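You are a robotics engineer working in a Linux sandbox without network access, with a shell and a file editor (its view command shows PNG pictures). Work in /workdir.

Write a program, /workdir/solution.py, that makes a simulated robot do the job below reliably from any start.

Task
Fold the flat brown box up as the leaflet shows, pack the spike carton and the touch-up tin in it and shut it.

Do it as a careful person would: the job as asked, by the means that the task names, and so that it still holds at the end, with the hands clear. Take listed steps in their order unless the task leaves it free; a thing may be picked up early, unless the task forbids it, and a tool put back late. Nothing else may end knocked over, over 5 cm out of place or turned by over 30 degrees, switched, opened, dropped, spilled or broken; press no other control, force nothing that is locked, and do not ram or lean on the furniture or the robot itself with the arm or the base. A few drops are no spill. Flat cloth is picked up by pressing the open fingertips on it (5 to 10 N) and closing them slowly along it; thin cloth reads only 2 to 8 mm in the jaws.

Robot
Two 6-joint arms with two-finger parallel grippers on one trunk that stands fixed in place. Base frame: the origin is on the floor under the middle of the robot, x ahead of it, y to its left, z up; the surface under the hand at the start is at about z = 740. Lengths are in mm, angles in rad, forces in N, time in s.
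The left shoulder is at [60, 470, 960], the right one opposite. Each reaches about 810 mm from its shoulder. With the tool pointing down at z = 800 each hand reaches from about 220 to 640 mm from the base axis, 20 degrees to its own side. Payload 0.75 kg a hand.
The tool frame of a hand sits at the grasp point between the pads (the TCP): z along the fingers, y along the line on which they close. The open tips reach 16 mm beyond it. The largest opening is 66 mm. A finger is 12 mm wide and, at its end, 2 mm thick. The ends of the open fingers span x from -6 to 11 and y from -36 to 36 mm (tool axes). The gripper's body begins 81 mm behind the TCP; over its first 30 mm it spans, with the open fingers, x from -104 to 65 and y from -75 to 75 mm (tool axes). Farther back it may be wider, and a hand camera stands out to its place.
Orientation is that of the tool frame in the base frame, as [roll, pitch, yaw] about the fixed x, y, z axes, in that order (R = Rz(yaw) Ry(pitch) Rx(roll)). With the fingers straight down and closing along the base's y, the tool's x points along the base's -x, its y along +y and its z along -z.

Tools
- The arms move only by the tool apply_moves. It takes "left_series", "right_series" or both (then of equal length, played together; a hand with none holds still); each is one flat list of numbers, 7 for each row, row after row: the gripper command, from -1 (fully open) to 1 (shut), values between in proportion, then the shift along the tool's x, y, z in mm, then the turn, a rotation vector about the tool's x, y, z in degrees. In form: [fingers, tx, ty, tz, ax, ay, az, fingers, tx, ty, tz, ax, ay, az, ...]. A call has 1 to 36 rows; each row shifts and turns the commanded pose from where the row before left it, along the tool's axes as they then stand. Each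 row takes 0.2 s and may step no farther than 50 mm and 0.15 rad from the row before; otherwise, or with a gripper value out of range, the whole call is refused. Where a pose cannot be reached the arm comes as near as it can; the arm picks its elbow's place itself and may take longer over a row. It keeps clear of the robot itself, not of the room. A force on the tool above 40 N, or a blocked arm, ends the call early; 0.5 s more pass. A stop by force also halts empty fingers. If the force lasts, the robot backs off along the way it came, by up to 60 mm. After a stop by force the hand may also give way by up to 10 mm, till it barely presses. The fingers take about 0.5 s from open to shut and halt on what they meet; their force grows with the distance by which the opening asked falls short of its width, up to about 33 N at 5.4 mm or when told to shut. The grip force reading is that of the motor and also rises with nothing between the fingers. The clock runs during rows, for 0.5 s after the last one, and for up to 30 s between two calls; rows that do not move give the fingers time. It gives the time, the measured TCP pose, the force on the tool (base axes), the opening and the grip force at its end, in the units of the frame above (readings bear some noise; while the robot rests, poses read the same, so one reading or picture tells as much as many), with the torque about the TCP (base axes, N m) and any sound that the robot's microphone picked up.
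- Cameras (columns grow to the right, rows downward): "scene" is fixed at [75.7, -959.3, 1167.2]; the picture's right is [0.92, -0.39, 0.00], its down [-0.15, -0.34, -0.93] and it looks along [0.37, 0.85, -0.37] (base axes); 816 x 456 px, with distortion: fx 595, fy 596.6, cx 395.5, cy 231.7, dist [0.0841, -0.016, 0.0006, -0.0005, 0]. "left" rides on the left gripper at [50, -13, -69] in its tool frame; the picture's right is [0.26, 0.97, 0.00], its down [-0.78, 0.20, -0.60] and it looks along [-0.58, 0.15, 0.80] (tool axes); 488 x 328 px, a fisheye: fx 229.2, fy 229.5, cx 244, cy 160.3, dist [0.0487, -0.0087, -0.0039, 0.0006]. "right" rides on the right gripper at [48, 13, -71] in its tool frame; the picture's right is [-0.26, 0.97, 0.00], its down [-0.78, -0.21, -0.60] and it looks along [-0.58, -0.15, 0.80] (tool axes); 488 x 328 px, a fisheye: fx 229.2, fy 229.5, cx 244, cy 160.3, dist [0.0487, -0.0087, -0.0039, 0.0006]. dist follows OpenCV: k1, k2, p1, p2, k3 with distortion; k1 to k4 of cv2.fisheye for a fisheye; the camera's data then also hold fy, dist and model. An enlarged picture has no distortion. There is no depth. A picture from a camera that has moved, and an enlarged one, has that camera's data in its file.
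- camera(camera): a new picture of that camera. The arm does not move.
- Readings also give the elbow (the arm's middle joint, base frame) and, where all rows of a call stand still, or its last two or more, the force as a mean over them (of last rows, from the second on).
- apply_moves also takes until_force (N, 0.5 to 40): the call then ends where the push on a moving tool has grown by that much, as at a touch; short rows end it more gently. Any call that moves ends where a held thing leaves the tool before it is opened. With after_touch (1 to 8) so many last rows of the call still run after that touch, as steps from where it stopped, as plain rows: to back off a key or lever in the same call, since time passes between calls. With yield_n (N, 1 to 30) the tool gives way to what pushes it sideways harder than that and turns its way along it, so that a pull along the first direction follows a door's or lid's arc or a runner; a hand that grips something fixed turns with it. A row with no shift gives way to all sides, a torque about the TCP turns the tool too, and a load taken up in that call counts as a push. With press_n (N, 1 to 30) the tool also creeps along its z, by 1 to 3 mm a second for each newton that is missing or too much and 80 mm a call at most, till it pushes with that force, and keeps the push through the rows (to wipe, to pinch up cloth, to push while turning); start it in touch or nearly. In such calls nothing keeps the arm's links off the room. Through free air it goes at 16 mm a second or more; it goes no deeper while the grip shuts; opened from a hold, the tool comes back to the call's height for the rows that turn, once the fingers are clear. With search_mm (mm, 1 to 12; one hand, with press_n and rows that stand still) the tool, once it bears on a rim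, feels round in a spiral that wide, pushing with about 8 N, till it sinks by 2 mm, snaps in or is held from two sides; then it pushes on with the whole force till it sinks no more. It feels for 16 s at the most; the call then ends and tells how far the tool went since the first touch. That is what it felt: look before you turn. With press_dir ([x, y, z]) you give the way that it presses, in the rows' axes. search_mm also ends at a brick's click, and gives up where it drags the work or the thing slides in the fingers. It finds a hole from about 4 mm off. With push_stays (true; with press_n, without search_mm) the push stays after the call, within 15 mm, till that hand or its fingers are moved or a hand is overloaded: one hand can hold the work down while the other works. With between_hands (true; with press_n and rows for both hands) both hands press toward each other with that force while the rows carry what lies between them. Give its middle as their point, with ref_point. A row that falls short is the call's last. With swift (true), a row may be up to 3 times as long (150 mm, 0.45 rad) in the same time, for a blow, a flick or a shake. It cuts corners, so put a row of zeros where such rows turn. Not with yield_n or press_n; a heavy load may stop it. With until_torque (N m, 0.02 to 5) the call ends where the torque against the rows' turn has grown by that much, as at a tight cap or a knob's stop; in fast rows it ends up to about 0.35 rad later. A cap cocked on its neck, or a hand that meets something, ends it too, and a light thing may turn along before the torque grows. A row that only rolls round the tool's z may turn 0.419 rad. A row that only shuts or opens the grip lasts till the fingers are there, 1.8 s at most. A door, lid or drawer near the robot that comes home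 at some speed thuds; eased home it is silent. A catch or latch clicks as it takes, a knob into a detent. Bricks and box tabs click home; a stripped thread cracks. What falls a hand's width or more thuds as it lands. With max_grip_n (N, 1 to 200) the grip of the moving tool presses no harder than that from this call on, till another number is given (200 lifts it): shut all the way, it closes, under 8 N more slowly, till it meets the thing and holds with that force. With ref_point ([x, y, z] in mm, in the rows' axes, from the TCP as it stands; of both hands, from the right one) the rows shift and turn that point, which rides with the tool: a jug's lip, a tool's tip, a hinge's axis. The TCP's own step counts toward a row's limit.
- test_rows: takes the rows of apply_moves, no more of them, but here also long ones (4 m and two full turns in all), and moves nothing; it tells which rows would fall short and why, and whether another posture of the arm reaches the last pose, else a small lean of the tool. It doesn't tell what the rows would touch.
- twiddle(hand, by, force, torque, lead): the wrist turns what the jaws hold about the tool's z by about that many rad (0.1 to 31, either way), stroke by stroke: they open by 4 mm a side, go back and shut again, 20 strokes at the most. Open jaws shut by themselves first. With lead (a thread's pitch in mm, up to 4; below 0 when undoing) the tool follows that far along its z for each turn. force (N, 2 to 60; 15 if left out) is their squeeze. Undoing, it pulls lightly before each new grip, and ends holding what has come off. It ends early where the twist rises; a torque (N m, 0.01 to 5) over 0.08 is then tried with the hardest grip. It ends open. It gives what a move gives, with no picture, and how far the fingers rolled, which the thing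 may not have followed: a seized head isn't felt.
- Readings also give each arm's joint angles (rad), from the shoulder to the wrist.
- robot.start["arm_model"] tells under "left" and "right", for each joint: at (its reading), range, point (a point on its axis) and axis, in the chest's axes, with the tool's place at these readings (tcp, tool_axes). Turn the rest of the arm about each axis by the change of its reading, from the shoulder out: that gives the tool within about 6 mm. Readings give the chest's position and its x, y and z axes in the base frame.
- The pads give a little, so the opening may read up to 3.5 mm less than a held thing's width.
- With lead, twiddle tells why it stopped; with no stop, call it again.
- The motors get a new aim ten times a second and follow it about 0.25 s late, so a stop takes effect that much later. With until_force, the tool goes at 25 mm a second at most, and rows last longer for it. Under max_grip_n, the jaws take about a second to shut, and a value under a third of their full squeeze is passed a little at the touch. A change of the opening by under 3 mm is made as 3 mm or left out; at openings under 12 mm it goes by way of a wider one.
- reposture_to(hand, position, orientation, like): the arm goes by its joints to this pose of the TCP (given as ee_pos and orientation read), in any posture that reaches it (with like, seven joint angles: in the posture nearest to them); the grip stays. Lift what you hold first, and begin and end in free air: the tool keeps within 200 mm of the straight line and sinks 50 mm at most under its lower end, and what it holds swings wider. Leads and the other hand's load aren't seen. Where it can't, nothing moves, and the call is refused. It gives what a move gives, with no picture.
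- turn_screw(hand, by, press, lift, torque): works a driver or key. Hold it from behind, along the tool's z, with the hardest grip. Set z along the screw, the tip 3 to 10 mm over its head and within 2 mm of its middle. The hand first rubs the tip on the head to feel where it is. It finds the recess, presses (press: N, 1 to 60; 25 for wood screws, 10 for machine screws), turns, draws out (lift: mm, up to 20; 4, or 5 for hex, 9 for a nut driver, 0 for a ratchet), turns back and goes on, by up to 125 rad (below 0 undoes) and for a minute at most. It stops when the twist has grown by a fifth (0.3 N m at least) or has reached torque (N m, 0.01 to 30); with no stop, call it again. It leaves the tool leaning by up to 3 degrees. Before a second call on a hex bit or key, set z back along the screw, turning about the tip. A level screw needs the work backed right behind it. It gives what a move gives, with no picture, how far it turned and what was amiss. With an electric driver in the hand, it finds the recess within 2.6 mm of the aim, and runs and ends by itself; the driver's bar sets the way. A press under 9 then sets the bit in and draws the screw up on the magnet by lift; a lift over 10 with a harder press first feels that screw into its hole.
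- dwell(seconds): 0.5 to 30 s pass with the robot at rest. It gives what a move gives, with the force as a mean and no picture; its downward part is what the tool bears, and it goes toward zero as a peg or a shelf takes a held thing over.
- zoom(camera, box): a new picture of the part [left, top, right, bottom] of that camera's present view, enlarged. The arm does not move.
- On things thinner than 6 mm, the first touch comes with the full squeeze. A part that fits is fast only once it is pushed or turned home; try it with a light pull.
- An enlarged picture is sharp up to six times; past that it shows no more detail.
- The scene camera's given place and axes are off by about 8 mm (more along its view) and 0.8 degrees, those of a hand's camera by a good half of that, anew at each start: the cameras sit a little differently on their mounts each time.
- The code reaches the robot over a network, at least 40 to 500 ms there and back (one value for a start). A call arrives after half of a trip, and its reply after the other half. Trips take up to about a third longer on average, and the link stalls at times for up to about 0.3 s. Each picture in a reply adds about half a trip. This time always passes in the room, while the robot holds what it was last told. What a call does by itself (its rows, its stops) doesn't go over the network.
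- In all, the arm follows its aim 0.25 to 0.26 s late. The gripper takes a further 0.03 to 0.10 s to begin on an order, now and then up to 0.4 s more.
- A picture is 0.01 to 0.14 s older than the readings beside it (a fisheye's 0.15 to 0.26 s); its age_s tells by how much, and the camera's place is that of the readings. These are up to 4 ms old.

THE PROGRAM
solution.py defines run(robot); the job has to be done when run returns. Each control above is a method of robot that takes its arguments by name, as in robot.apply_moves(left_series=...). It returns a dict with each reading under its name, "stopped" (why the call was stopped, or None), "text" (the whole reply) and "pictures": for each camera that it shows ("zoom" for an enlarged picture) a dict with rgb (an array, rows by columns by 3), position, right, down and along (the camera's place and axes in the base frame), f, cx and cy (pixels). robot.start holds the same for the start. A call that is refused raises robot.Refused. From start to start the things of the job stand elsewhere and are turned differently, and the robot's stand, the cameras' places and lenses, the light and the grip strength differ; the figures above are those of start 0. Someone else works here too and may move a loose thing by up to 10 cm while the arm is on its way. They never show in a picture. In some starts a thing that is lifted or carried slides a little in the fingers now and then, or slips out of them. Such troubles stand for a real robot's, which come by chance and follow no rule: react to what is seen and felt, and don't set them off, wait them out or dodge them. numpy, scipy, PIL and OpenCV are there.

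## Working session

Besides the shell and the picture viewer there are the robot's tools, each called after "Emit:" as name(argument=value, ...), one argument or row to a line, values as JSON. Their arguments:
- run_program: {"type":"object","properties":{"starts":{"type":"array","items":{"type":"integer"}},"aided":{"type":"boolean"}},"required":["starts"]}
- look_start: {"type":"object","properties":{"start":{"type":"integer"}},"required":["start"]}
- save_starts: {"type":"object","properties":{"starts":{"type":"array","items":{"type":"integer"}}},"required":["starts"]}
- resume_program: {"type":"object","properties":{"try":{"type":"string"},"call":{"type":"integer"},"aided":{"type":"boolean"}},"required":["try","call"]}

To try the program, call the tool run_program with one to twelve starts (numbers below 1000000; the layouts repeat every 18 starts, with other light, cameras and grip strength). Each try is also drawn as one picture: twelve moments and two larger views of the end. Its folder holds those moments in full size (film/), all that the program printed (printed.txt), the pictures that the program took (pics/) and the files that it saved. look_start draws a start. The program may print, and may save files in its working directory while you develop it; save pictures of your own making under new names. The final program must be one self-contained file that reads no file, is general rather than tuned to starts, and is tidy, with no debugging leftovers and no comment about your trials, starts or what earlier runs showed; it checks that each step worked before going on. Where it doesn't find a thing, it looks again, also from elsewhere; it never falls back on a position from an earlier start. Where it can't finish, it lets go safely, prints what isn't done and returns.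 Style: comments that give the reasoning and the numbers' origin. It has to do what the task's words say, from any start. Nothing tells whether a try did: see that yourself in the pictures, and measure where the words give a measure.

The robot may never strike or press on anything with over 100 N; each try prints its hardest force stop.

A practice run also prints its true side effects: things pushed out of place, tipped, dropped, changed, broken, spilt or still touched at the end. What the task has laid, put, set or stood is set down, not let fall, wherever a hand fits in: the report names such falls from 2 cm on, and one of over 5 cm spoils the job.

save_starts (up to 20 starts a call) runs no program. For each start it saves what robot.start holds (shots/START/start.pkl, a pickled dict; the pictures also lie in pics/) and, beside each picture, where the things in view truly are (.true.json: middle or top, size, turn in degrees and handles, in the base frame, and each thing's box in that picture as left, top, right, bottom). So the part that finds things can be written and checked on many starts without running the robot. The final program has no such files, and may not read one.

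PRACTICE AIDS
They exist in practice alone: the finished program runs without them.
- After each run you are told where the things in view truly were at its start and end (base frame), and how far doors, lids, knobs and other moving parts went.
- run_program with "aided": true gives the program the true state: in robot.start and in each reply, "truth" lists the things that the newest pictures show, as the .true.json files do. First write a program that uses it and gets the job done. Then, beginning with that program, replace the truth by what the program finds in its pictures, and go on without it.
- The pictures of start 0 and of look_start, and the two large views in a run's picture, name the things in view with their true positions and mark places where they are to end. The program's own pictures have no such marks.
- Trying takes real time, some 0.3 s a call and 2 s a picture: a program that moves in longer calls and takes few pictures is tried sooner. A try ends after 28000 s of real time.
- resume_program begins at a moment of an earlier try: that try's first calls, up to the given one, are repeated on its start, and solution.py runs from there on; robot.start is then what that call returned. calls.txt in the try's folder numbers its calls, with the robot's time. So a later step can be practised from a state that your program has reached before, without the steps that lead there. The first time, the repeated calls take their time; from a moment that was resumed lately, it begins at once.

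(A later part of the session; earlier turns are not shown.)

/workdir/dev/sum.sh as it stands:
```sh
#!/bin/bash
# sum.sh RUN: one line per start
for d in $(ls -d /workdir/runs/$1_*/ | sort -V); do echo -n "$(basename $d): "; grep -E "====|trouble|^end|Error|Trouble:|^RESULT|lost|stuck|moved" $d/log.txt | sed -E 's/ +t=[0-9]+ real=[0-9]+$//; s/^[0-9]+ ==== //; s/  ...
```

Emit:
run_program(
  starts=[36,37,38,40,41,43,44,46,49,50],
  aided=true,
)

```text
start 36: the program ran to its end; ended at 611 s after 294 calls; force stops 0; side effects: none; picture: runs/084_start36/film.png
truly, at the start (base frame, mm): flat brown box middle [348.0, -198.0, 742.0], turned -157.0 degrees; spike carton middle [417.0, 92.0, 750.0], turned 35.0 degrees; flat brown box inside top [349.0, -200.0, 743.0], turned -157.0 degrees; touch-up tin middle [304.0, 113.0, 750.0], turned -9.0 degrees; flat brown box lid middle [431.0, -392.0, 741.0], turned to 0.1 degrees (shut 90.0, open 0.0); flat brown box left lid wing middle [527.0, -356.0, 741.0], turned to -0.0 degrees (shut 90.0, open 0.0); flat brown box back wall middle [391.0, -298.0, 742.0], turned to -0.1 degrees (shut 90.0, open 0.0); blue spike middle [501.0, -555.0, 785.0], turned -90.0 degrees; flat brown box lid flap middle [469.0, -483.0, 741.0], turned to -0.0 degrees (shut 90.0, open 0.0); flat brown box right lid wing middle [338.0, -436.0, 741.0], turned to -0.0 degrees (shut 90.0, open 0.0); flat brown box left back ear middle [494.0, -253.0, 742.0], turned to -0.0 degrees (shut 90.0, open 0.0); blue spike middle [551.0, -555.0, 785.0], turned -90.0 degrees; flat brown box right back ear middle [286.0, -341.0, 742.0], turned to -0.0 degrees (shut 90.0, open 0.0); flat brown box inner wall middle [283.0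, -44.0, 742.0], turned to 0.0 degrees (shut 90.0, open 0.0); flat brown box left front ear middle [410.0, -55.0, 742.0], turned to -0.0 degrees (shut 90.0, open 0.0); blue spike middle [603.0, -555.0, 785.0], turned -90.0 degrees
truly, at the end (base frame, mm): flat brown box middle [374.0, -1.0, 742.0], turned -178.0 degrees; spike carton middle [541.0, 171.0, 750.0], turned 119.0 degrees; flat brown box inside top [374.0, -3.0, 743.0], turned -178.0 degrees; touch-up tin middle [230.0, 141.0, 750.0], turned -9.0 degrees; flat brown box wall top middle [370.0, 77.0, 794.0], turned to 94.9 degrees (shut 90.0, open 0.0); flat brown box front wall middle [370.0, 80.0, 768.0], turned to 89.5 degrees (shut 90.0, open 0.0); flat brown box inner wall middle [370.0, 73.0, 768.0], turned to 84.3 degrees (shut 90.0, open 0.0); flat brown box lid middle [383.0, -213.0, 741.0], turned to 0.1 degrees (shut 90.0, open 0.0); flat brown box right back ear middle [320.0, -87.0, 768.0], turned to 80.8 degrees (shut 90.0, open 0.0); flat brown box left back ear middle [435.0, -82.0, 768.0], turned to 79.7 degrees (shut 90.0, open 0.0); flat brown box back wall middle [378.0, -110.0, 742.0], turned to -0.2 degrees (shut 90.0, open 0.0); flat brown box right lid wing middle [280.0, -220.0, 742.0], turned to 0.4 degrees (shut 90.0, open 0.0); flat brown box left lid wing middle [485.0, -211.0, 742.0], turned to 0.2 degrees (shut 90.0, open 0.0); flat brown box lid flap middle [387.0, -311.0, 742.0], turned to 0.0 degrees (shut 90.0, open 0.0); flat brown box left side middle [460.0, 2.0, 768.0], turned to 90.1 degrees (shut 90.0, open 0.0); flat brown box right side middle [287.0, -5.0, 768.0], turned to 90.0 degrees (shut 90.0, open 0.0)
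truly, parts that move: flat brown box lid turns from 90 (shut) to 0 (open) degrees: 0.1 at the start, -0.5 to 2 on the way, 0.1 at the end; flat brown box left lid wing turns from 90 (shut) to 0 (open) degrees: -0 at the start, -0 to 0.2 on the way, 0.2 at the end; flat brown box back wall turns from 90 (shut) to 0 (open) degrees: -0.1 at the start, -1.6 to 2 on the way, -0.2 at the end; flat brown box lid flap turns from 90 (shut) to 0 (open) degrees: -0 at the start, -0 to -0 on the way, 0 at the end; flat brown box right lid wing turns from 90 (shut) to 0 (open) degrees: -0 at the start, -0 to 0.4 on the way, 0.4 at the end; flat brown box left back ear turns from 90 (shut) to 0 (open) degrees: -0 at the start, -78.6 to 138.1 on the way, 79.7 at the end; flat brown box right back ear turns from 90 (shut) to 0 (open) degrees: -0 at the start, -77 to 140.1 on the way, 80.8 at the end; flat brown box inner wall turns from 90 (shut) to 0 (open) degrees: 0 at the start, 0 to 109.4 on the way, 84.3 at the end

start 37: the program ran to its end; ended at 564 s after 296 calls; force stops 0; side effects: none; picture: runs/084_start37/film.png
truly, at the start (base frame, mm): flat brown box middle [442.0, -162.0, 741.0], turned -18.0 degrees; spike carton middle [582.0, 165.0, 752.0], turned -159.0 degrees; flat brown box inside top [443.0, -160.0, 743.0], turned -18.0 degrees; touch-up tin middle [325.0, 137.0, 750.0], turned 159.0 degrees; flat brown box left side middle [335.0, -127.0, 741.0], turned to -0.0 degrees (shut 90.0, open 0.0); flat brown box left front ear middle [301.0, -229.0, 741.0], turned to -0.0 degrees (shut 90.0, open 0.0); flat brown box front wall middle [409.0, -265.0, 741.0], turned to -0.0 degrees (shut 90.0, open 0.0); flat brown box wall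 top middle [399.0, -293.0, 741.0], turned to 0.0 degrees (shut 90.0, open 0.0); flat brown box inner wall middle [390.0, -321.0, 741.0], turned to 0.0 degrees (shut 90.0, open 0.0); flat brown box left back ear middle [368.0, -25.0, 741.0], turned to 0.0 degrees (shut 90.0, open 0.0); flat brown box back wall middle [476.0, -59.0, 741.0], turned to 0.0 degrees (shut 90.0, open 0.0); flat brown box right side middle [550.0, -197.0, 741.0], turned to 0.0 degrees (shut 90.0, open 0.0); flat brown box right front ear middle [516.0, -299.0, 741.0], turned to 0.0 degrees (shut 90.0, open 0.0); flat brown box right back ear middle [583.0, -95.0, 741.0], turned to 0.0 degrees (shut 90.0, open 0.0); flat brown box left lid wing middle [412.0, 74.0, 741.0], turned to 0.0 degrees (shut 90.0, open 0.0); flat brown box lid middle [508.0, 39.0, 741.0], turned to 0.0 degrees (shut 90.0, open 0.0)
truly, at the end (base frame, mm): flat brown box middle [364.0, -12.0, 742.0], turned 0.0 degrees; spike carton middle [616.0, 197.0, 750.0], turned 177.0 degrees; flat brown box inside top [364.0, -10.0, 743.0], turned 0.0 degrees; touch-up tin middle [232.0, -297.0, 750.0], turned -141.0 degrees; flat brown box wall top middle [364.0, -90.0, 794.0], turned to 94.9 degrees (shut 90.0, open 0.0); flat brown box front wall middle [364.0, -93.0, 768.0], turned to 89.5 degrees (shut 90.0, open 0.0); flat brown box lid middle [365.0, 200.0, 742.0], turned to -0.2 degrees (shut 90.0, open 0.0); flat brown box inner wall middle [364.0, -86.0, 768.0], turned to 84.3 degrees (shut 90.0, open 0.0); flat brown box right back ear middle [422.0, 72.0, 768.0], turned to 79.3 degrees (shut 90.0, open 0.0); flat brown box left back ear middle [307.0, 71.0, 768.0], turned to 80.8 degrees (shut 90.0, open 0.0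); flat brown box back wall middle [364.0, 97.0, 742.0], turned to 0.1 degrees (shut 90.0, open 0.0); flat brown box left lid wing middle [262.0, 203.0, 742.0], turned to 0.5 degrees (shut 90.0, open 0.0); flat brown box right lid wing middle [467.0, 203.0, 742.0], turned to 0.4 degrees (shut 90.0, open 0.0); flat brown box lid flap middle [365.0, 298.0, 742.0], turned to 0.8 degrees (shut 90.0, open 0.0); flat brown box right side middle [451.0, -12.0, 768.0], turned to 90.1 degrees (shut 90.0, open 0.0); flat brown box left side middle [278.0, -11.0, 768.0], turned to 90.1 degrees (shut 90.0, open 0.0)
truly, parts that move: flat brown box left side turns from 90 (shut) to 0 (open) degrees: -0 at the start, -0 to 160.7 on the way, 90.1 at the end; flat brown box left front ear turns from 90 (shut) to 0 (open) degrees: -0 at the start, -77.3 to 138.3 on the way, 89.6 at the end; flat brown box front wall turns from 90 (shut) to 0 (open) degrees: -0 at the start, -0 to 91.8 on the way, 89.5 at the end; flat brown box wall top turns from 90 (shut) to 0 (open) degrees: 0 at the start, -0.1 to 98.2 on the way, 94.9 at the end; flat brown box inner wall turns from 90 (shut) to 0 (open) degrees: 0 at the start, -0.1 to 109.4 on the way, 84.3 at the end; flat brown box left back ear turns from 90 (shut) to 0 (open) degrees: 0 at the start, -77.2 to 140.5 on the way, 80.8 at the end; flat brown box back wall turns from 90 (shut) to 0 (open) degrees: 0 at the start, -1.7 to 1.7 on the way, 0.1 at the end; flat brown box right side turns from 90 (shut) to 0 (open) degrees: 0 at the start, 0 to 161 on the way, 90.1 at the end

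start 38: the program ran to its end; ended at 617 s after 295 calls; force stops 0; side effects: none; picture: runs/084_start38/film.png
truly, at the start (base frame, mm): flat brown box middle [415.0, -198.0, 741.0], turned 19.0 degrees; spike carton middle [338.0, 221.0, 750.0], turned -23.0 degrees; flat brown box inside top [415.0, -197.0, 743.0], turned 19.0 degrees; touch-up tin middle [308.0, 45.0, 753.0], turned 28.0 degrees; flat brown box lid flap middle [317.0, 95.0, 741.0], turned to 0.0 degrees (shut 90.0, open 0.0); flat brown box lid middle [348.0, 2.0, 741.0], turned to -0.0 degrees (shut 90.0, open 0.0); flat brown box right lid wing middle [444.0, 38.0, 741.0], turned to 0.0 degrees (shut 90.0, open 0.0); flat brown box left side middle [308.0, -234.0, 741.0], turned to 0.0 degrees (shut 90.0, open 0.0); flat brown box left lid wing middle [250.0, -27.0, 741.0], turned to 0.0 degrees (shut 90.0, open 0.0); flat brown box left back ear middle [274.0, -132.0, 741.0], turned to 0.0 degrees (shut 90.0, open 0.0); flat brown box left front ear middle [342.0, -336.0, 741.0], turned to 0.0 degrees (shut 90.0, open 0.0); flat brown box back wall middle [381.0, -96.0, 741.0], turned to -0.0 degrees (shut 90.0, open 0.0); flat brown box front wall middle [450.0, -301.0, 741.0], turned to 0.0 degrees (shut 90.0, open 0.0); flat brown box wall top middle [459.0, -329.0, 741.0], turned to 0.0 degrees (shut 90.0, open 0.0); flat brown box right side middle [523.0, -162.0, 742.0], turned to -0.0 degrees (shut 90.0, open 0.0); flat brown box inner wall middle [469.0, -357.0, 741.0], turned to 0.0 degrees (shut 90.0, open 0.0)
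truly, at the end (base frame, mm): flat brown box middle [376.0, -22.0, 742.0], turned 0.0 degrees; spike carton middle [580.0, 218.0, 750.0], turned -90.0 degrees; flat brown box inside top [376.0, -20.0, 743.0], turned 0.0 degrees; touch-up tin middle [243.0, -299.0, 750.0], turned 57.0 degrees; flat brown box wall top middle [376.0, -100.0, 794.0], turned to 94.9 degrees (shut 90.0, open 0.0); flat brown box front wall middle [376.0, -104.0, 768.0], turned to 89.5 degrees (shut 90.0, open 0.0); flat brown box inner wall middle [376.0, -97.0, 768.0], turned to 84.3 degrees (shut 90.0, open 0.0); flat brown box lid middle [375.0, 189.0, 741.0], turned to 0.0 degrees (shut 90.0, open 0.0); flat brown box right back ear middle [433.0, 61.0, 768.0], turned to 80.1 degrees (shut 90.0, open 0.0); flat brown box left back ear middle [318.0, 61.0, 768.0], turned to 81.5 degrees (shut 90.0, open 0.0); flat brown box back wall middle [376.0, 86.0, 742.0], turned to -0.1 degrees (shut 90.0, open 0.0); flat brown box right lid wing middle [478.0, 193.0, 742.0], turned to 0.4 degrees (shut 90.0, open 0.0); flat brown box left lid wing middle [273.0, 193.0, 742.0], turned to 0.3 degrees (shut 90.0, open 0.0); flat brown box lid flap middle [375.0, 288.0, 742.0], turned to 0.4 degrees (shut 90.0, open 0.0); flat brown box right side middle [462.0, -22.0, 768.0], turned to 90.0 degrees (shut 90.0, open 0.0); flat brown box left side middle [289.0, -22.0, 768.0], turned to 90.0 degrees (shut 90.0, open 0.0)
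truly, parts that move: flat brown box lid flap turns from 90 (shut) to 0 (open) degrees: 0 at the start, 0 to 0.4 on the way, 0.4 at the end; flat brown box lid turns from 90 (shut) to 0 (open) degrees: -0 at the start, -0.5 to 1.7 on the way, 0 at the end; flat brown box right lid wing turns from 90 (shut) to 0 (open) degrees: 0 at the start, 0 to 0.5 on the way, 0.4 at the end; flat brown box left side turns from 90 (shut) to 0 (open) degrees: 0 at the start, 0 to 160.8 on the way, 90 at the end; flat brown box left lid wing turns from 90 (shut) to 0 (open) degrees: 0 at the start, 0 to 0.4 on the way, 0.3 at the end; flat brown box left back ear turns from 90 (shut) to 0 (open) degrees: 0 at the start, -77.7 to 141.4 on the way, 81.5 at the end; flat brown box left front ear turns from 90 (shut) to 0 (open) degrees: 0 at the start, -77.7 to 138.3 on the way, 89.6 at the end; flat brown box back wall turns from 90 (shut) to 0 (open) degrees: -0 at the start, -1.5 to 1.8 on the way, -0.1 at the end

start 40: the program ran to its end; ended at 565 s after 301 calls; force stops 0; side effects: none; picture: runs/084_start40/film.png
truly, at the start (base frame, mm): flat brown box middle [428.0, -48.0, 741.0], turned 39.0 degrees; spike carton middle [624.0, 221.0, 750.0], turned 93.0 degrees; flat brown box inside top [427.0, -47.0, 743.0], turned 39.0 degrees; touch-up tin middle [354.0, 295.0, 750.0], turned -46.0 degrees; flat brown box left side middle [340.0, -119.0, 741.0], turned to -0.0 degrees (shut 90.0, open 0.0); flat brown box left back ear middle [273.0, -35.0, 741.0], turned to 0.0 degrees (shut 90.0, open 0.0); flat brown box left front ear middle [407.0, -203.0, 741.0], turned to -0.0 degrees (shut 90.0, open 0.0); flat brown box back wall middle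 [360.0, 36.0, 741.0], turned to -0.0 degrees (shut 90.0, open 0.0); flat brown box front wall middle [496.0, -133.0, 741.0], turned to -0.0 degrees (shut 90.0, open 0.0); flat brown box wall top middle [515.0, -156.0, 741.0], turned to -0.0 degrees (shut 90.0, open 0.0); flat brown box left lid wing middle [214.0, 55.0, 741.0], turned to 0.0 degrees (shut 90.0, open 0.0); flat brown box inner wall middle [533.0, -179.0, 741.0], turned to -0.0 degrees (shut 90.0, open 0.0); flat brown box right side middle [516.0, 23.0, 741.0], turned to -0.0 degrees (shut 90.0, open 0.0); flat brown box lid middle [296.0, 116.0, 741.0], turned to 0.0 degrees (shut 90.0, open 0.0); flat brown box right back ear middle [449.0, 106.0, 741.0], turned to 0.0 degrees (shut 90.0, open 0.0); flat brown box right front ear middle [584.0, -61.0, 741.0], turned to -0.0 degrees (shut 90.0, open 0.0)
truly, at the end (base frame, mm): flat brown box middle [377.0, -15.0, 742.0], turned 1.0 degrees; spike carton middle [624.0, 221.0, 750.0], turned 93.0 degrees; flat brown box inside top [377.0, -14.0, 743.0], turned 1.0 degrees; touch-up tin middle [247.0, 331.0, 750.0], turned -49.0 degrees; flat brown box wall top middle [379.0, -94.0, 794.0], turned to 94.9 degrees (shut 90.0, open 0.0); flat brown box front wall middle [379.0, -97.0, 768.0], turned to 89.5 degrees (shut 90.0, open 0.0); flat brown box lid middle [373.0, 196.0, 741.0], turned to 0.1 degrees (shut 90.0, open 0.0); flat brown box inner wall middle [379.0, -90.0, 768.0], turned to 84.3 degrees (shut 90.0, open 0.0); flat brown box right back ear middle [433.0, 69.0, 768.0], turned to 78.8 degrees (shut 90.0, open 0.0); flat brown box left back ear middle [318.0, 66.0, 768.0], turned to 81.2 degrees (shut 90.0, open 0.0); flat brown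 box back wall middle [375.0, 93.0, 742.0], turned to -0.1 degrees (shut 90.0, open 0.0); flat brown box right front ear middle [436.0, -93.0, 768.0], turned to 89.6 degrees (shut 90.0, open 0.0); flat brown box right lid wing middle [476.0, 201.0, 742.0], turned to 0.3 degrees (shut 90.0, open 0.0); flat brown box left lid wing middle [271.0, 197.0, 742.0], turned to 0.7 degrees (shut 90.0, open 0.0); flat brown box lid flap middle [372.0, 294.0, 742.0], turned to 0.4 degrees (shut 90.0, open 0.0); flat brown box right side middle [464.0, -14.0, 768.0], turned to 90.1 degrees (shut 90.0, open 0.0)
truly, parts that move: flat brown box left side turns from 90 (shut) to 0 (open) degrees: -0 at the start, -0 to 160.7 on the way, 90.1 at the end; flat brown box left back ear turns from 90 (shut) to 0 (open) degrees: 0 at the start, -77 to 141.1 on the way, 81.2 at the end; flat brown box left front ear turns from 90 (shut) to 0 (open) degrees: -0 at the start, -77 to 139.7 on the way, 89.6 at the end; flat brown box back wall turns from 90 (shut) to 0 (open) degrees: -0 at the start, -1.6 to 2.2 on the way, -0.1 at the end; flat brown box front wall turns from 90 (shut) to 0 (open) degrees: -0 at the start, -0.1 to 90.7 on the way, 89.5 at the end; flat brown box wall top turns from 90 (shut) to 0 (open) degrees: -0 at the start, -0 to 98.3 on the way, 94.9 at the end; flat brown box left lid wing turns from 90 (shut) to 0 (open) degrees: 0 at the start, 0 to 0.8 on the way, 0.7 at the end; flat brown box inner wall turns from 90 (shut) to 0 (open) degrees: -0 at the start, -0.1 to 109.3 on the way, 84.3 at the end

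start 41: the program ran to its end; ended at 511 s after 276 calls; force stops 0; side effects: none; picture: runs/084_start41/film.png
truly, at the start (base frame, mm): flat brown box middle [474.0, -116.0, 742.0], turned -177.0 degrees; spike carton middle [405.0, 150.0, 750.0], turned -43.0 degrees; flat brown box inside top [474.0, -118.0, 743.0], turned -177.0 degrees; touch-up tin middle [600.0, 105.0, 750.0], turned -175.0 degrees; flat brown box right front ear middle [356.0, -14.0, 742.0], turned to -0.0 degrees (shut 90.0, open 0.0); flat brown box inner wall middle [466.0, 51.0, 742.0], turned to 0.0 degrees (shut 90.0, open 0.0); flat brown box wall top middle [467.0, 22.0, 742.0], turned to -0.0 degrees (shut 90.0, open 0.0); flat brown box right back ear middle [366.0, -229.0, 742.0], turned to -0.0 degrees (shut 90.0, open 0.0); flat brown box right side middle [361.0, -122.0, 742.0], turned to -0.0 degrees (shut 90.0, open 0.0); flat brown box front wall middle [469.0, -8.0, 742.0], turned to 0.0 degrees (shut 90.0, open 0.0); flat brown box right lid wing middle [382.0, -335.0, 741.0], turned to -0.0 degrees (shut 90.0, open 0.0); flat brown box back wall middle [479.0, -224.0, 742.0], turned to -0.1 degrees (shut 90.0, open 0.0); flat brown box lid middle [484.0, -327.0, 741.0], turned to 0.1 degrees (shut 90.0, open 0.0); flat brown box left front ear middle [582.0, -3.0, 742.0], turned to -0.0 degrees (shut 90.0, open 0.0); flat brown box left back ear middle [592.0, -218.0, 742.0], turned to -0.0 degrees (shut 90.0, open 0.0); flat brown box left side middle [587.0, -111.0, 742.0], turned to -0.0 degrees (shut 90.0, open 0.0)
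truly, at the end (base frame, mm): flat brown box middle [373.0, 0.0, 742.0], turned -179.0 degrees; spike carton middle [531.0, 179.0, 750.0], turned -89.0 degrees; flat brown box inside top [373.0, -2.0, 743.0], turned -179.0 degrees; touch-up tin middle [600.0, 105.0, 750.0], turned -175.0 degrees; flat brown box wall top middle [371.0, 78.0, 794.0], turned to 94.8 degrees (shut 90.0, open 0.0); flat brown box front wall middle [371.0, 82.0, 768.0], turned to 89.5 degrees (shut 90.0, open 0.0); flat brown box inner wall middle [371.0, 75.0, 768.0], turned to 84.4 degrees (shut 90.0, open 0.0); flat brown box lid middle [377.0, -211.0, 741.0], turned to 0.1 degrees (shut 90.0, open 0.0); flat brown box right back ear middle [317.0, -84.0, 768.0], turned to 81.3 degrees (shut 90.0, open 0.0); flat brown box left back ear middle [432.0, -85.0, 768.0], turned to 74.1 degrees (shut 90.0, open 0.0); flat brown box back wall middle [375.0, -108.0, 742.0], turned to -0.1 degrees (shut 90.0, open 0.0); flat brown box right lid wing middle [274.0, -217.0, 742.0], turned to 0.1 degrees (shut 90.0, open 0.0); flat brown box left lid wing middle [479.0, -213.0, 742.0], turned to 0.2 degrees (shut 90.0, open 0.0); flat brown box lid flap middle [378.0, -310.0, 742.0], turned to 0.0 degrees (shut 90.0, open 0.0); flat brown box left side middle [459.0, 2.0, 768.0], turned to 90.2 degrees (shut 90.0, open 0.0); flat brown box right side middle [286.0, -2.0, 768.0], turned to 90.2 degrees (shut 90.0, open 0.0)
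truly, parts that move: flat brown box right front ear turns from 90 (shut) to 0 (open) degrees: -0 at the start, -76.6 to 141.5 on the way, 89.6 at the end; flat brown box inner wall turns from 90 (shut) to 0 (open) degrees: 0 at the start, 0 to 109.9 on the way, 84.4 at the end; flat brown box wall top turns from 90 (shut) to 0 (open) degrees: -0 at the start, -0.1 to 98.4 on the way, 94.8 at the end; flat brown box right back ear turns from 90 (shut) to 0 (open) degrees: -0 at the start, -76.6 to 141.5 on the way, 81.3 at the end; flat brown box right side turns from 90 (shut) to 0 (open) degrees: -0 at the start, -0 to 160.6 on the way, 90.2 at the end; flat brown box front wall turns from 90 (shut) to 0 (open) degrees: 0 at the start, 0 to 91.5 on the way, 89.5 at the end; flat brown box right lid wing turns from 90 (shut) to 0 (open) degrees: -0 at the start, -0 to 0.1 on the way, 0.1 at the end; flat brown box back wall turns from 90 (shut) to 0 (open) degrees: -0.1 at the start, -1.7 to 2.1 on the way, -0.1 at the end

start 43: the program ran to its end; ended at 1022 s after 488 calls; force stops 2, the hardest at 40 N; side effects: none; picture: runs/084_start43/film.png
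truly, at the start (base frame, mm): flat brown box middle [457.0, -117.0, 742.0], turned 137.0 degrees; spike carton middle [465.0, 167.0, 750.0], turned 102.0 degrees; flat brown box inside top [456.0, -118.0, 743.0], turned 137.0 degrees; touch-up tin middle [336.0, 133.0, 750.0], turned -59.0 degrees; flat brown box right back ear middle [301.0, -118.0, 742.0], turned to -0.0 degrees (shut 90.0, open 0.0); flat brown box right lid wing middle [235.0, -204.0, 741.0], turned to -0.0 degrees (shut 90.0, open 0.0); flat brown box right front ear middle [448.0, 38.0, 742.0], turned to -0.0 degrees (shut 90.0, open 0.0); flat brown box right side middle [374.0, -40.0, 742.0], turned to -0.0 degrees (shut 90.0, open 0.0); flat brown box back wall middle [383.0, -196.0, 742.0], turned to -0.1 degrees (shut 90.0, open 0.0); flat brown box lid middle [312.0, -271.0, 741.0], turned to 0.1 degrees (shut 90.0, open 0.0); flat brown box lid flap middle [245.0, -343.0, 741.0], turned to -0.0 degrees (shut 90.0, open 0.0); flat brown box front wall middle [531.0, -38.0, 742.0], turned to 0.0 degrees (shut 90.0, open 0.0); flat brown box wall top middle [551.0, -16.0, 742.0], turned to -0.0 degrees (shut 90.0, open 0.0); flat brown box left back ear middle [466.0, -273.0, 742.0], turned to -0.0 degrees (shut 90.0, open 0.0); flat brown box inner wall middle [571.0, 5.0, 742.0], turned to 0.0 degrees (shut 90.0, open 0.0); flat brown box left lid wing middle [385.0, -344.0, 741.0], turned to -0.0 degrees (shut 90.0, open 0.0)
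truly, at the end (base frame, mm): flat brown box middle [370.0, -2.0, 742.0], turned -180.0 degrees; spike carton middle [557.0, 206.0, 750.0], turned 103.0 degrees; flat brown box inside top [370.0, -4.0, 743.0], turned -180.0 degrees; touch-up tin middle [231.0, 141.0, 750.0], turned -60.0 degrees; flat brown box wall top middle [370.0, 77.0, 794.0], turned to 94.9 degrees (shut 90.0, open 0.0); flat brown box front wall middle [369.0, 80.0, 768.0], turned to 89.5 degrees (shut 90.0, open 0.0); flat brown box inner wall middle [370.0, 73.0, 768.0], turned to 84.3 degrees (shut 90.0, open 0.0); flat brown box lid middle [372.0, -213.0, 741.0], turned to 0.1 degrees (shut 90.0, open 0.0); flat brown box right back ear middle [314.0, -85.0, 768.0], turned to 81.1 degrees (shut 90.0, open 0.0); flat brown box left back ear middle [428.0, -85.0, 768.0], turned to 79.7 degrees (shut 90.0, open 0.0); flat brown box back wall middle [371.0, -110.0, 742.0], turned to -0.1 degrees (shut 90.0, open 0.0); flat brown box right lid wing middle [269.0, -217.0, 742.0], turned to 0.7 degrees (shut 90.0, open 0.0); flat brown box left lid wing middle [474.0, -216.0, 742.0], turned to 0.2 degrees (shut 90.0, open 0.0); flat brown box lid flap middle [373.0, -311.0, 742.0], turned to 0.2 degrees (shut 90.0, open 0.0); flat brown box left side middle [456.0, -1.0, 768.0], turned to 90.5 degrees (shut 90.0, open 0.0); flat brown box right side middle [284.0, -3.0, 768.0], turned to 90.4 degrees (shut 90.0, open 0.0)
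truly, parts that move: flat brown box right back ear turns from 90 (shut) to 0 (open) degrees: -0 at the start, -77.4 to 140.4 on the way, 81.1 at the end; flat brown box right lid wing turns from 90 (shut) to 0 (open) degrees: -0 at the start, -0 to 0.9 on the way, 0.7 at the end; flat brown box right front ear turns from 90 (shut) to 0 (open) degrees: -0 at the start, -77.4 to 138.2 on the way, 89.6 at the end; flat brown box right side turns from 90 (shut) to 0 (open) degrees: -0 at the start, -0 to 160.8 on the way, 90.4 at the end; flat brown box back wall turns from 90 (shut) to 0 (open) degrees: -0.1 at the start, -1.6 to 1.9 on the way, -0.1 at the end; flat brown box lid turns from 90 (shut) to 0 (open) degrees: 0.1 at the start, -0.5 to 1.9 on the way, 0.1 at the end; flat brown box lid flap turns from 90 (shut) to 0 (open) degrees: -0 at the start, -0 to 0.3 on the way, 0.2 at the end; flat brown box front wall turns from 90 (shut) to 0 (open) degrees: 0 at the start, 0 to 91.8 on the way, 89.5 at the end

start 44: the program ran to its end; ended at 604 s after 298 calls; force stops 0; side effects: none; picture: runs/084_start44/film.png
truly, at the start (base frame, mm): flat brown box middle [413.0, -267.0, 742.0], turned 44.0 degrees; spike carton middle [475.0, 124.0, 750.0], turned 147.0 degrees; flat brown box inside top [412.0, -266.0, 743.0], turned 44.0 degrees; touch-up tin middle [355.0, 104.0, 750.0], turned -42.0 degrees; flat brown box right lid wing middle [337.0, -42.0, 741.0], turned to -0.0 degrees (shut 90.0, open 0.0); flat brown box right back ear middle [419.0, -111.0, 742.0], turned to -0.0 degrees (shut 90.0, open 0.0); flat brown box lid middle [266.0, -116.0, 741.0], turned to 0.1 degrees (shut 90.0, open 0.0); flat brown box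 lid flap middle [197.0, -46.0, 741.0], turned to -0.0 degrees (shut 90.0, open 0.0); flat brown box left front ear middle [408.0, -423.0, 742.0], turned to -0.0 degrees (shut 90.0, open 0.0); flat brown box front wall middle [489.0, -345.0, 742.0], turned to 0.0 degrees (shut 90.0, open 0.0); flat brown box wall top middle [510.0, -366.0, 742.0], turned to -0.0 degrees (shut 90.0, open 0.0); flat brown box back wall middle [338.0, -190.0, 742.0], turned to -0.1 degrees (shut 90.0, open 0.0); flat brown box inner wall middle [530.0, -387.0, 742.0], turned to 0.0 degrees (shut 90.0, open 0.0); blue spike middle [501.0, -605.0, 785.0], turned -90.0 degrees; flat brown box left side middle [332.0, -346.0, 742.0], turned to -0.0 degrees (shut 90.0, open 0.0); blue spike middle [551.0, -605.0, 785.0], turned -90.0 degrees
truly, at the end (base frame, mm): flat brown box middle [372.0, -12.0, 742.0], turned 1.0 degrees; spike carton middle [603.0, 118.0, 750.0], turned 121.0 degrees; flat brown box inside top [372.0, -10.0, 744.0], turned 1.0 degrees; touch-up tin middle [224.0, -342.0, 750.0], turned 50.0 degrees; flat brown box wall top middle [373.0, -91.0, 794.0], turned to 94.9 degrees (shut 90.0, open 0.0); flat brown box front wall middle [373.0, -94.0, 768.0], turned to 89.5 degrees (shut 90.0, open 0.0); flat brown box lid middle [370.0, 199.0, 741.0], turned to -0.6 degrees (shut 90.0, open 0.0); flat brown box left back ear middle [314.0, 70.0, 769.0], turned to 80.8 degrees (shut 90.0, open 0.0); flat brown box right back ear middle [429.0, 72.0, 769.0], turned to 80.0 degrees (shut 90.0, open 0.0); flat brown box inner wall middle [373.0, -87.0, 768.0], turned to 84.3 degrees (shut 90.0, open 0.0); flat brown box back wall middle [371.0, 96.0, 743.0], turned to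 -0.6 degrees (shut 90.0, open 0.0); flat brown box left lid wing middle [268.0, 202.0, 742.0], turned to 0.5 degrees (shut 90.0, open 0.0); flat brown box right lid wing middle [473.0, 204.0, 741.0], turned to 0.5 degrees (shut 90.0, open 0.0); flat brown box lid flap middle [369.0, 298.0, 740.0], turned to 0.4 degrees (shut 90.0, open 0.0); flat brown box right side middle [458.0, -11.0, 769.0], turned to 90.0 degrees (shut 90.0, open 0.0); flat brown box left side middle [285.0, -13.0, 769.0], turned to 90.0 degrees (shut 90.0, open 0.0)
truly, parts that move: flat brown box right lid wing turns from 90 (shut) to 0 (open) degrees: -0 at the start, -0 to 0.6 on the way, 0.5 at the end; flat brown box right back ear turns from 90 (shut) to 0 (open) degrees: -0 at the start, -78.3 to 138.6 on the way, 80 at the end; flat brown box lid turns from 90 (shut) to 0 (open) degrees: 0.1 at the start, -0.7 to 0.1 on the way, -0.6 at the end; flat brown box lid flap turns from 90 (shut) to 0 (open) degrees: -0 at the start, -0 to 0.6 on the way, 0.4 at the end; flat brown box left front ear turns from 90 (shut) to 0 (open) degrees: -0 at the start, -76.6 to 139.7 on the way, 89.6 at the end; flat brown box front wall turns from 90 (shut) to 0 (open) degrees: 0 at the start, 0 to 90.8 on the way, 89.5 at the end; flat brown box wall top turns from 90 (shut) to 0 (open) degrees: -0 at the start, -0 to 98.4 on the way, 94.9 at the end; flat brown box back wall turns from 90 (shut) to 0 (open) degrees: -0.1 at the start, -1.7 to 1.8 on the way, -0.6 at the end

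start 46: the program ran to its end; ended at 556 s after 298 calls; force stops 0; side effects: none; picture: runs/084_start46/film.png
truly, at the start (base frame, mm): flat brown box middle [515.0, -237.0, 742.0], turned 2.0 degrees; spike carton middle [329.0, 101.0, 750.0], turned 56.0 degrees; flat brown box inside top [515.0, -236.0, 743.0], turned 2.0 degrees; touch-up tin middle [479.0, 228.0, 750.0], turned 146.0 degrees; flat brown box left side middle [402.0, -242.0, 742.0], turned to -0.0 degrees (shut 90.0, open 0.0); flat brown box left lid wing middle [403.0, -27.0, 741.0], turned to -0.0 degrees (shut 90.0, open 0.0); flat brown box left back ear middle [397.0, -135.0, 742.0], turned to -0.0 degrees (shut 90.0, open 0.0); flat brown box left front ear middle [406.0, -350.0, 742.0], turned to -0.0 degrees (shut 90.0, open 0.0); flat brown box lid flap middle [502.0, 72.0, 741.0], turned to -0.0 degrees (shut 90.0, open 0.0); flat brown box lid middle [506.0, -26.0, 741.0], turned to 0.1 degrees (shut 90.0, open 0.0); flat brown box back wall middle [510.0, -129.0, 742.0], turned to -0.1 degrees (shut 90.0, open 0.0); flat brown box front wall middle [519.0, -346.0, 742.0], turned to 0.0 degrees (shut 90.0, open 0.0); flat brown box wall top middle [520.0, -375.0, 742.0], turned to -0.0 degrees (shut 90.0, open 0.0); flat brown box inner wall middle [522.0, -405.0, 742.0], turned to 0.0 degrees (shut 90.0, open 0.0); flat brown box right lid wing middle [608.0, -19.0, 741.0], turned to -0.0 degrees (shut 90.0, open 0.0); flat brown box right side middle [628.0, -233.0, 742.0], turned to -0.0 degrees (shut 90.0, open 0.0)
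truly, at the end (base frame, mm): flat brown box middle [379.0, -17.0, 742.0], turned 1.0 degrees; spike carton middle [579.0, 223.0, 750.0], turned 89.0 degrees; flat brown box inside top [379.0, -15.0, 743.0], turned 1.0 degrees; touch-up tin middle [664.0, 248.0, 750.0], turned 117.0 degrees; flat brown box wall top middle [381.0, -95.0, 794.0], turned to 94.9 degrees (shut 90.0, open 0.0); flat brown box front wall middle [381.0, -98.0, 768.0], turned to 89.5 degrees (shut 90.0, open 0.0); flat brown box inner wall middle [381.0, -91.0, 768.0], turned to 84.3 degrees (shut 90.0, open 0.0); flat brown box lid middle [375.0, 195.0, 741.0], turned to 0.1 degrees (shut 90.0, open 0.0); flat brown box right back ear middle [435.0, 68.0, 768.0], turned to 79.1 degrees (shut 90.0, open 0.0); flat brown box right front ear middle [438.0, -94.0, 768.0], turned to 89.6 degrees (shut 90.0, open 0.0); flat brown box left front ear middle [324.0, -96.0, 768.0], turned to 89.6 degrees (shut 90.0, open 0.0); flat brown box left back ear middle [320.0, 65.0, 768.0], turned to 80.7 degrees (shut 90.0, open 0.0); flat brown box back wall middle [377.0, 92.0, 742.0], turned to -0.1 degrees (shut 90.0, open 0.0); flat brown box right lid wing middle [478.0, 200.0, 742.0], turned to 0.5 degrees (shut 90.0, open 0.0); flat brown box left lid wing middle [273.0, 196.0, 742.0], turned to 0.4 degrees (shut 90.0, open 0.0); flat brown box lid flap middle [373.0, 293.0, 742.0], turned to 0.4 degrees (shut 90.0, open 0.0)
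truly, parts that move: flat brown box left side turns from 90 (shut) to 0 (open) degrees: -0 at the start, -0 to 160.8 on the way, 90.2 at the end; flat brown box left lid wing turns from 90 (shut) to 0 (open) degrees: -0 at the start, -0 to 0.4 on the way, 0.4 at the end; flat brown box left back ear turns from 90 (shut) to 0 (open) degrees: -0 at the start, -77.5 to 140.5 on the way, 80.7 at the end; flat brown box left front ear turns from 90 (shut) to 0 (open) degrees: -0 at the start, -77.5 to 139.2 on the way, 89.6 at the end; flat brown box lid flap turns from 90 (shut) to 0 (open) degrees: -0 at the start, -0 to 0.4 on the way, 0.4 at the end; flat brown box lid turns from 90 (shut) to 0 (open) degrees: 0.1 at the start, -0.6 to 1.8 on the way, 0.1 at the end; flat brown box back wall turns from 90 (shut) to 0 (open) degrees: -0.1 at the start, -1.6 to 2 on the way, -0.1 at the end; flat brown box front wall turns from 90 (shut) to 0 (open) degrees: 0 at the start, 0 to 91.3 on the way, 89.5 at the end

start 49: the program ran to its end; ended at 1082 s after 630 calls; force stops 1, the hardest at 40 N; side effects: none; picture: runs/084_start49/film.png
truly, at the start (base frame, mm): flat brown box middle [497.0, -245.0, 742.0], turned 162.0 degrees; spike carton middle [501.0, 64.0, 750.0], turned -11.0 degrees; flat brown box inside top [496.0, -247.0, 743.0], turned 162.0 degrees; touch-up tin middle [382.0, 119.0, 750.0], turned 70.0 degrees; flat brown box right side middle [389.0, -210.0, 742.0], turned to -0.0 degrees (shut 90.0, open 0.0); flat brown box right back ear middle [356.0, -312.0, 742.0], turned to -0.0 degrees (shut 90.0, open 0.0); flat brown box back wall middle [463.0, -348.0, 742.0], turned to -0.1 degrees (shut 90.0, open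 0.0); flat brown box right front ear middle [423.0, -107.0, 742.0], turned to -0.0 degrees (shut 90.0, open 0.0); flat brown box right lid wing middle [332.0, -417.0, 741.0], turned to -0.0 degrees (shut 90.0, open 0.0); flat brown box lid middle [431.0, -446.0, 741.0], turned to 0.1 degrees (shut 90.0, open 0.0); flat brown box front wall middle [531.0, -142.0, 742.0], turned to 0.0 degrees (shut 90.0, open 0.0); flat brown box wall top middle [540.0, -114.0, 742.0], turned to -0.0 degrees (shut 90.0, open 0.0); flat brown box left side middle [604.0, -280.0, 742.0], turned to -0.0 degrees (shut 90.0, open 0.0); flat brown box left back ear middle [571.0, -383.0, 742.0], turned to -0.0 degrees (shut 90.0, open 0.0); flat brown box inner wall middle [549.0, -86.0, 742.0], turned to 0.0 degrees (shut 90.0, open 0.0); flat brown box left lid wing middle [527.0, -481.0, 741.0], turned to -0.0 degrees (shut 90.0, open 0.0)
truly, at the end (base frame, mm): flat brown box middle [390.0, 91.0, 741.0], turned -177.0 degrees; spike carton middle [620.0, 143.0, 750.0], turned -1.0 degrees; flat brown box inside top [390.0, 90.0, 743.0], turned -177.0 degrees; touch-up tin middle [269.0, -493.0, 750.0], turned 133.0 degrees; flat brown box wall top middle [383.0, 206.0, 786.0], turned to 33.4 degrees (shut 90.0, open 0.0); flat brown box inner wall middle [385.0, 182.0, 798.0], turned to 76.4 degrees (shut 90.0, open 0.0); flat brown box front wall middle [384.0, 189.0, 762.0], turned to 51.1 degrees (shut 90.0, open 0.0); flat brown box right front ear middle [327.0, 168.0, 769.0], turned to 84.9 degrees (shut 90.0, open 0.0); flat brown box lid flap middle [409.0, -218.0, 742.0], turned to 1.3 degrees (shut 90.0, open 0.0); flat brown box left front ear middle [443.0, 175.0,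 769.0], turned to 85.6 degrees (shut 90.0, open 0.0); flat brown box right lid wing middle [301.0, -129.0, 742.0], turned to 0.6 degrees (shut 90.0, open 0.0); flat brown box lid middle [403.0, -120.0, 742.0], turned to -0.0 degrees (shut 90.0, open 0.0); flat brown box right side middle [302.0, 86.0, 768.0], turned to 87.0 degrees (shut 90.0, open 0.0); flat brown box left side middle [477.0, 97.0, 768.0], turned to 88.0 degrees (shut 90.0, open 0.0); flat brown box left lid wing middle [505.0, -117.0, 742.0], turned to 0.5 degrees (shut 90.0, open 0.0); flat brown box left back ear middle [454.0, 11.0, 769.0], turned to 78.8 degrees (shut 90.0, open 0.0)
truly, parts that move: flat brown box right side turns from 90 (shut) to 0 (open) degrees: -0 at the start, -0 to 148.2 on the way, 87 at the end; flat brown box right back ear turns from 90 (shut) to 0 (open) degrees: -0 at the start, -32.8 to 141 on the way, 72.7 at the end; flat brown box back wall turns from 90 (shut) to 0 (open) degrees: -0.1 at the start, -1.7 to 1.9 on the way, 0 at the end; flat brown box right front ear turns from 90 (shut) to 0 (open) degrees: -0 at the start, -32.8 to 140.5 on the way, 84.9 at the end; flat brown box right lid wing turns from 90 (shut) to 0 (open) degrees: -0 at the start, -0 to 0.6 on the way, 0.6 at the end; flat brown box lid turns from 90 (shut) to 0 (open) degrees: 0.1 at the start, -0.5 to 1.9 on the way, -0 at the end; flat brown box front wall turns from 90 (shut) to 0 (open) degrees: 0 at the start, -0.6 to 92 on the way, 51.1 at the end; flat brown box wall top turns from 90 (shut) to 0 (open) degrees: -0 at the start, -1.2 to 60.8 on the way, 33.4 at the end

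start 50: the program ran to its end; ended at 538 s after 291 calls; force stops 0; side effects: none; picture: runs/084_start50/film.png
truly, at the start (base frame, mm): flat brown box middle [418.0, -67.0, 742.0], turned 175.0 degrees; spike carton middle [605.0, 207.0, 750.0], turned 147.0 degrees; flat brown box inside top [418.0, -69.0, 743.0], turned 175.0 degrees; touch-up tin middle [421.0, 228.0, 750.0], turned -140.0 degrees; flat brown box right side middle [306.0, -57.0, 742.0], turned to -0.0 degrees (shut 90.0, open 0.0); flat brown box right back ear middle [296.0, -164.0, 742.0], turned to -0.0 degrees (shut 90.0, open 0.0); flat brown box inner wall middle [433.0, 100.0, 742.0], turned to 0.0 degrees (shut 90.0, open 0.0); flat brown box back wall middle [409.0, -175.0, 742.0], turned to -0.1 degrees (shut 90.0, open 0.0); flat brown box wall top middle [431.0, 70.0, 742.0], turned to -0.0 degrees (shut 90.0, open 0.0); flat brown box right front ear middle [315.0, 50.0, 742.0], turned to -0.0 degrees (shut 90.0, open 0.0); flat brown box front wall middle [428.0, 41.0, 742.0], turned to 0.0 degrees (shut 90.0, open 0.0); flat brown box right lid wing middle [298.0, -272.0, 741.0], turned to -0.0 degrees (shut 90.0, open 0.0); flat brown box lid middle [400.0, -278.0, 741.0], turned to 0.1 degrees (shut 90.0, open 0.0); flat brown box left side middle [531.0, -77.0, 742.0], turned to -0.0 degrees (shut 90.0, open 0.0); flat brown box left back ear middle [522.0, -184.0, 742.0], turned to -0.0 degrees (shut 90.0, open 0.0); flat brown box left front ear middle [541.0, 30.0, 742.0], turned to -0.0 degrees (shut 90.0, open 0.0)
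truly, at the end (base frame, mm): flat brown box middle [364.0, -2.0, 742.0], turned -178.0 degrees; spike carton middle [605.0, 207.0, 750.0], turned 147.0 degrees; flat brown box inside top [364.0, -3.0, 743.0], turned -178.0 degrees; touch-up tin middle [516.0, 296.0, 750.0], turned -140.0 degrees; flat brown box wall top middle [362.0, 77.0, 794.0], turned to 94.8 degrees (shut 90.0, open 0.0); flat brown box front wall middle [362.0, 80.0, 768.0], turned to 89.5 degrees (shut 90.0, open 0.0); flat brown box inner wall middle [362.0, 73.0, 768.0], turned to 84.4 degrees (shut 90.0, open 0.0); flat brown box lid middle [370.0, -213.0, 741.0], turned to 0.1 degrees (shut 90.0, open 0.0); flat brown box right back ear middle [309.0, -86.0, 768.0], turned to 81.1 degrees (shut 90.0, open 0.0); flat brown box left back ear middle [425.0, -86.0, 768.0], turned to 74.6 degrees (shut 90.0, open 0.0); flat brown box back wall middle [367.0, -110.0, 742.0], turned to -0.2 degrees (shut 90.0, open 0.0); flat brown box right lid wing middle [267.0, -219.0, 742.0], turned to 0.4 degrees (shut 90.0, open 0.0); flat brown box left lid wing middle [472.0, -213.0, 742.0], turned to 0.2 degrees (shut 90.0, open 0.0); flat brown box lid flap middle [372.0, -311.0, 742.0], turned to 0.0 degrees (shut 90.0, open 0.0); flat brown box left side middle [451.0, 1.0, 768.0], turned to 90.2 degrees (shut 90.0, open 0.0); flat brown box right side middle [278.0, -4.0, 768.0], turned to 90.4 degrees (shut 90.0, open 0.0)
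truly, parts that move: flat brown box right side turns from 90 (shut) to 0 (open) degrees: -0 at the start, -0 to 160.6 on the way, 90.4 at the end; flat brown box right back ear turns from 90 (shut) to 0 (open) degrees: -0 at the start, -76.7 to 141.1 on the way, 81.1 at the end; flat brown box inner wall turns from 90 (shut) to 0 (open) degrees: 0 at the start, 0 to 109.5 on the way, 84.4 at the end; flat brown box back wall turns from 90 (shut) to 0 (open) degrees: -0.1 at the start, -1.7 to 2.1 on the way, -0.2 at the end; flat brown box wall top turns from 90 (shut) to 0 (open) degrees: -0 at the start, -0.2 to 98.5 on the way, 94.8 at the end; flat brown box right front ear turns from 90 (shut) to 0 (open) degrees: -0 at the start, -76.8 to 140.6 on the way, 89.6 at the end; flat brown box front wall turns from 90 (shut) to 0 (open) degrees: 0 at the start, 0 to 91.7 on the way, 89.5 at the end; flat brown box right lid wing turns from 90 (shut) to 0 (open) degrees: -0 at the start, -0 to 0.4 on the way, 0.4 at the end
```

```bash
cd /workdir; dev/sum.sh 084; tail -12 runs/084_start36/log.txt | cut -c1-200
```

```text
084_start36: near;far;be+;be-;fe+;fe-;front bent;front wall;tabs;back wall;TypeError: can't multiply sequence by non-int of type 'numpy.bool';end n=294;
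084_start37: near;far;be-;be+;fe-;fe+;front bent;front wall;tabs;back wall;TypeError: can't multiply sequence by non-int of type 'numpy.bool';end n=296;
084_start38: near;far;be-;be+;fe-;fe+;front bent;front wall;tabs;back wall;TypeError: can't multiply sequence by non-int of type 'numpy.bool';end n=295;
084_start40: near;far;be-;be+;fe-;fe+;front bent;front wall;tabs;back wall;TypeError: can't multiply sequence by non-int of type 'numpy.bool';end n=301;
084_start41: near;far;be+;be-;fe+;fe-;front bent;front wall;tabs;back wall;TypeError: can't multiply sequence by non-int of type 'numpy.bool';end n=276;
084_start43: near;17 trouble the carton is not where it was;near;58 trouble (right hand):  40 N ;near;93 trouble the box is not where it was;near;128 trouble the box is not where it was;near;204 trouble (left hand):  40 N ;near;far;be+;be-;fe+;fe-;front bent;front wall;tabs;back wall;TypeError: can't multiply sequence by non-int of type 'numpy.bool';end n=488;
084_start44: near;far;be-;be+;fe-;fe+;front bent;front wall;tabs;back wall;TypeError: can't multiply sequence by non-int of type 'numpy.bool';end n=298;
084_start46: near;far;be-;be+;fe-;fe+;front bent;front wall;tabs;back wall;TypeError: can't multiply sequence by non-int of type 'numpy.bool';end n=298;
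084_start49: near;35 trouble the tin is not where it was;near;130 trouble (left hand):  40 N ;near;far;be+;be-;fe+;fe-;front bent;front wall;front wall;front wall;front wall;front wall;front wall;RESULT Stopped: it did not come out right. Not done: front wall, tabs, back wall, wing+, w;end n=630;
084_start50: near;far;be+;be-;fe+;fe-;front bent;front wall;tabs;back wall;TypeError: can't multiply sequence by non-int of type 'numpy.bool';end n=291;
  File "solution.py", line 1645, in ready
    self.slide(to) if self.angles['back'] < 10 else self.lower(to)
    ~~~~~~~~~~^^^^
  File "solution.py", line 1507, in slide
    m, plan = plan_slide(self.B, self.angles, self.things(), to, self.bench)
              ~~~~~~~~~~^^^^^^^^^^^^^^^^^^^^^^^^^^^^^^^^^^^^^^^^^^^^^^^^^^^^
  File "solution.py", line 1186, in plan_slide
    ys = [140, 170, 230, 270] + ([] if tipped else [-30, 20, 110] + [-170, -110] * (angles['front'] < 5))
                                                                    ~~~~~~~~~~~~~^~~~~~~~~~~~~~~~~~~~~~~
TypeError: can't multiply sequence by non-int of type 'numpy.bool'

end n=294 t=610 real=648
```

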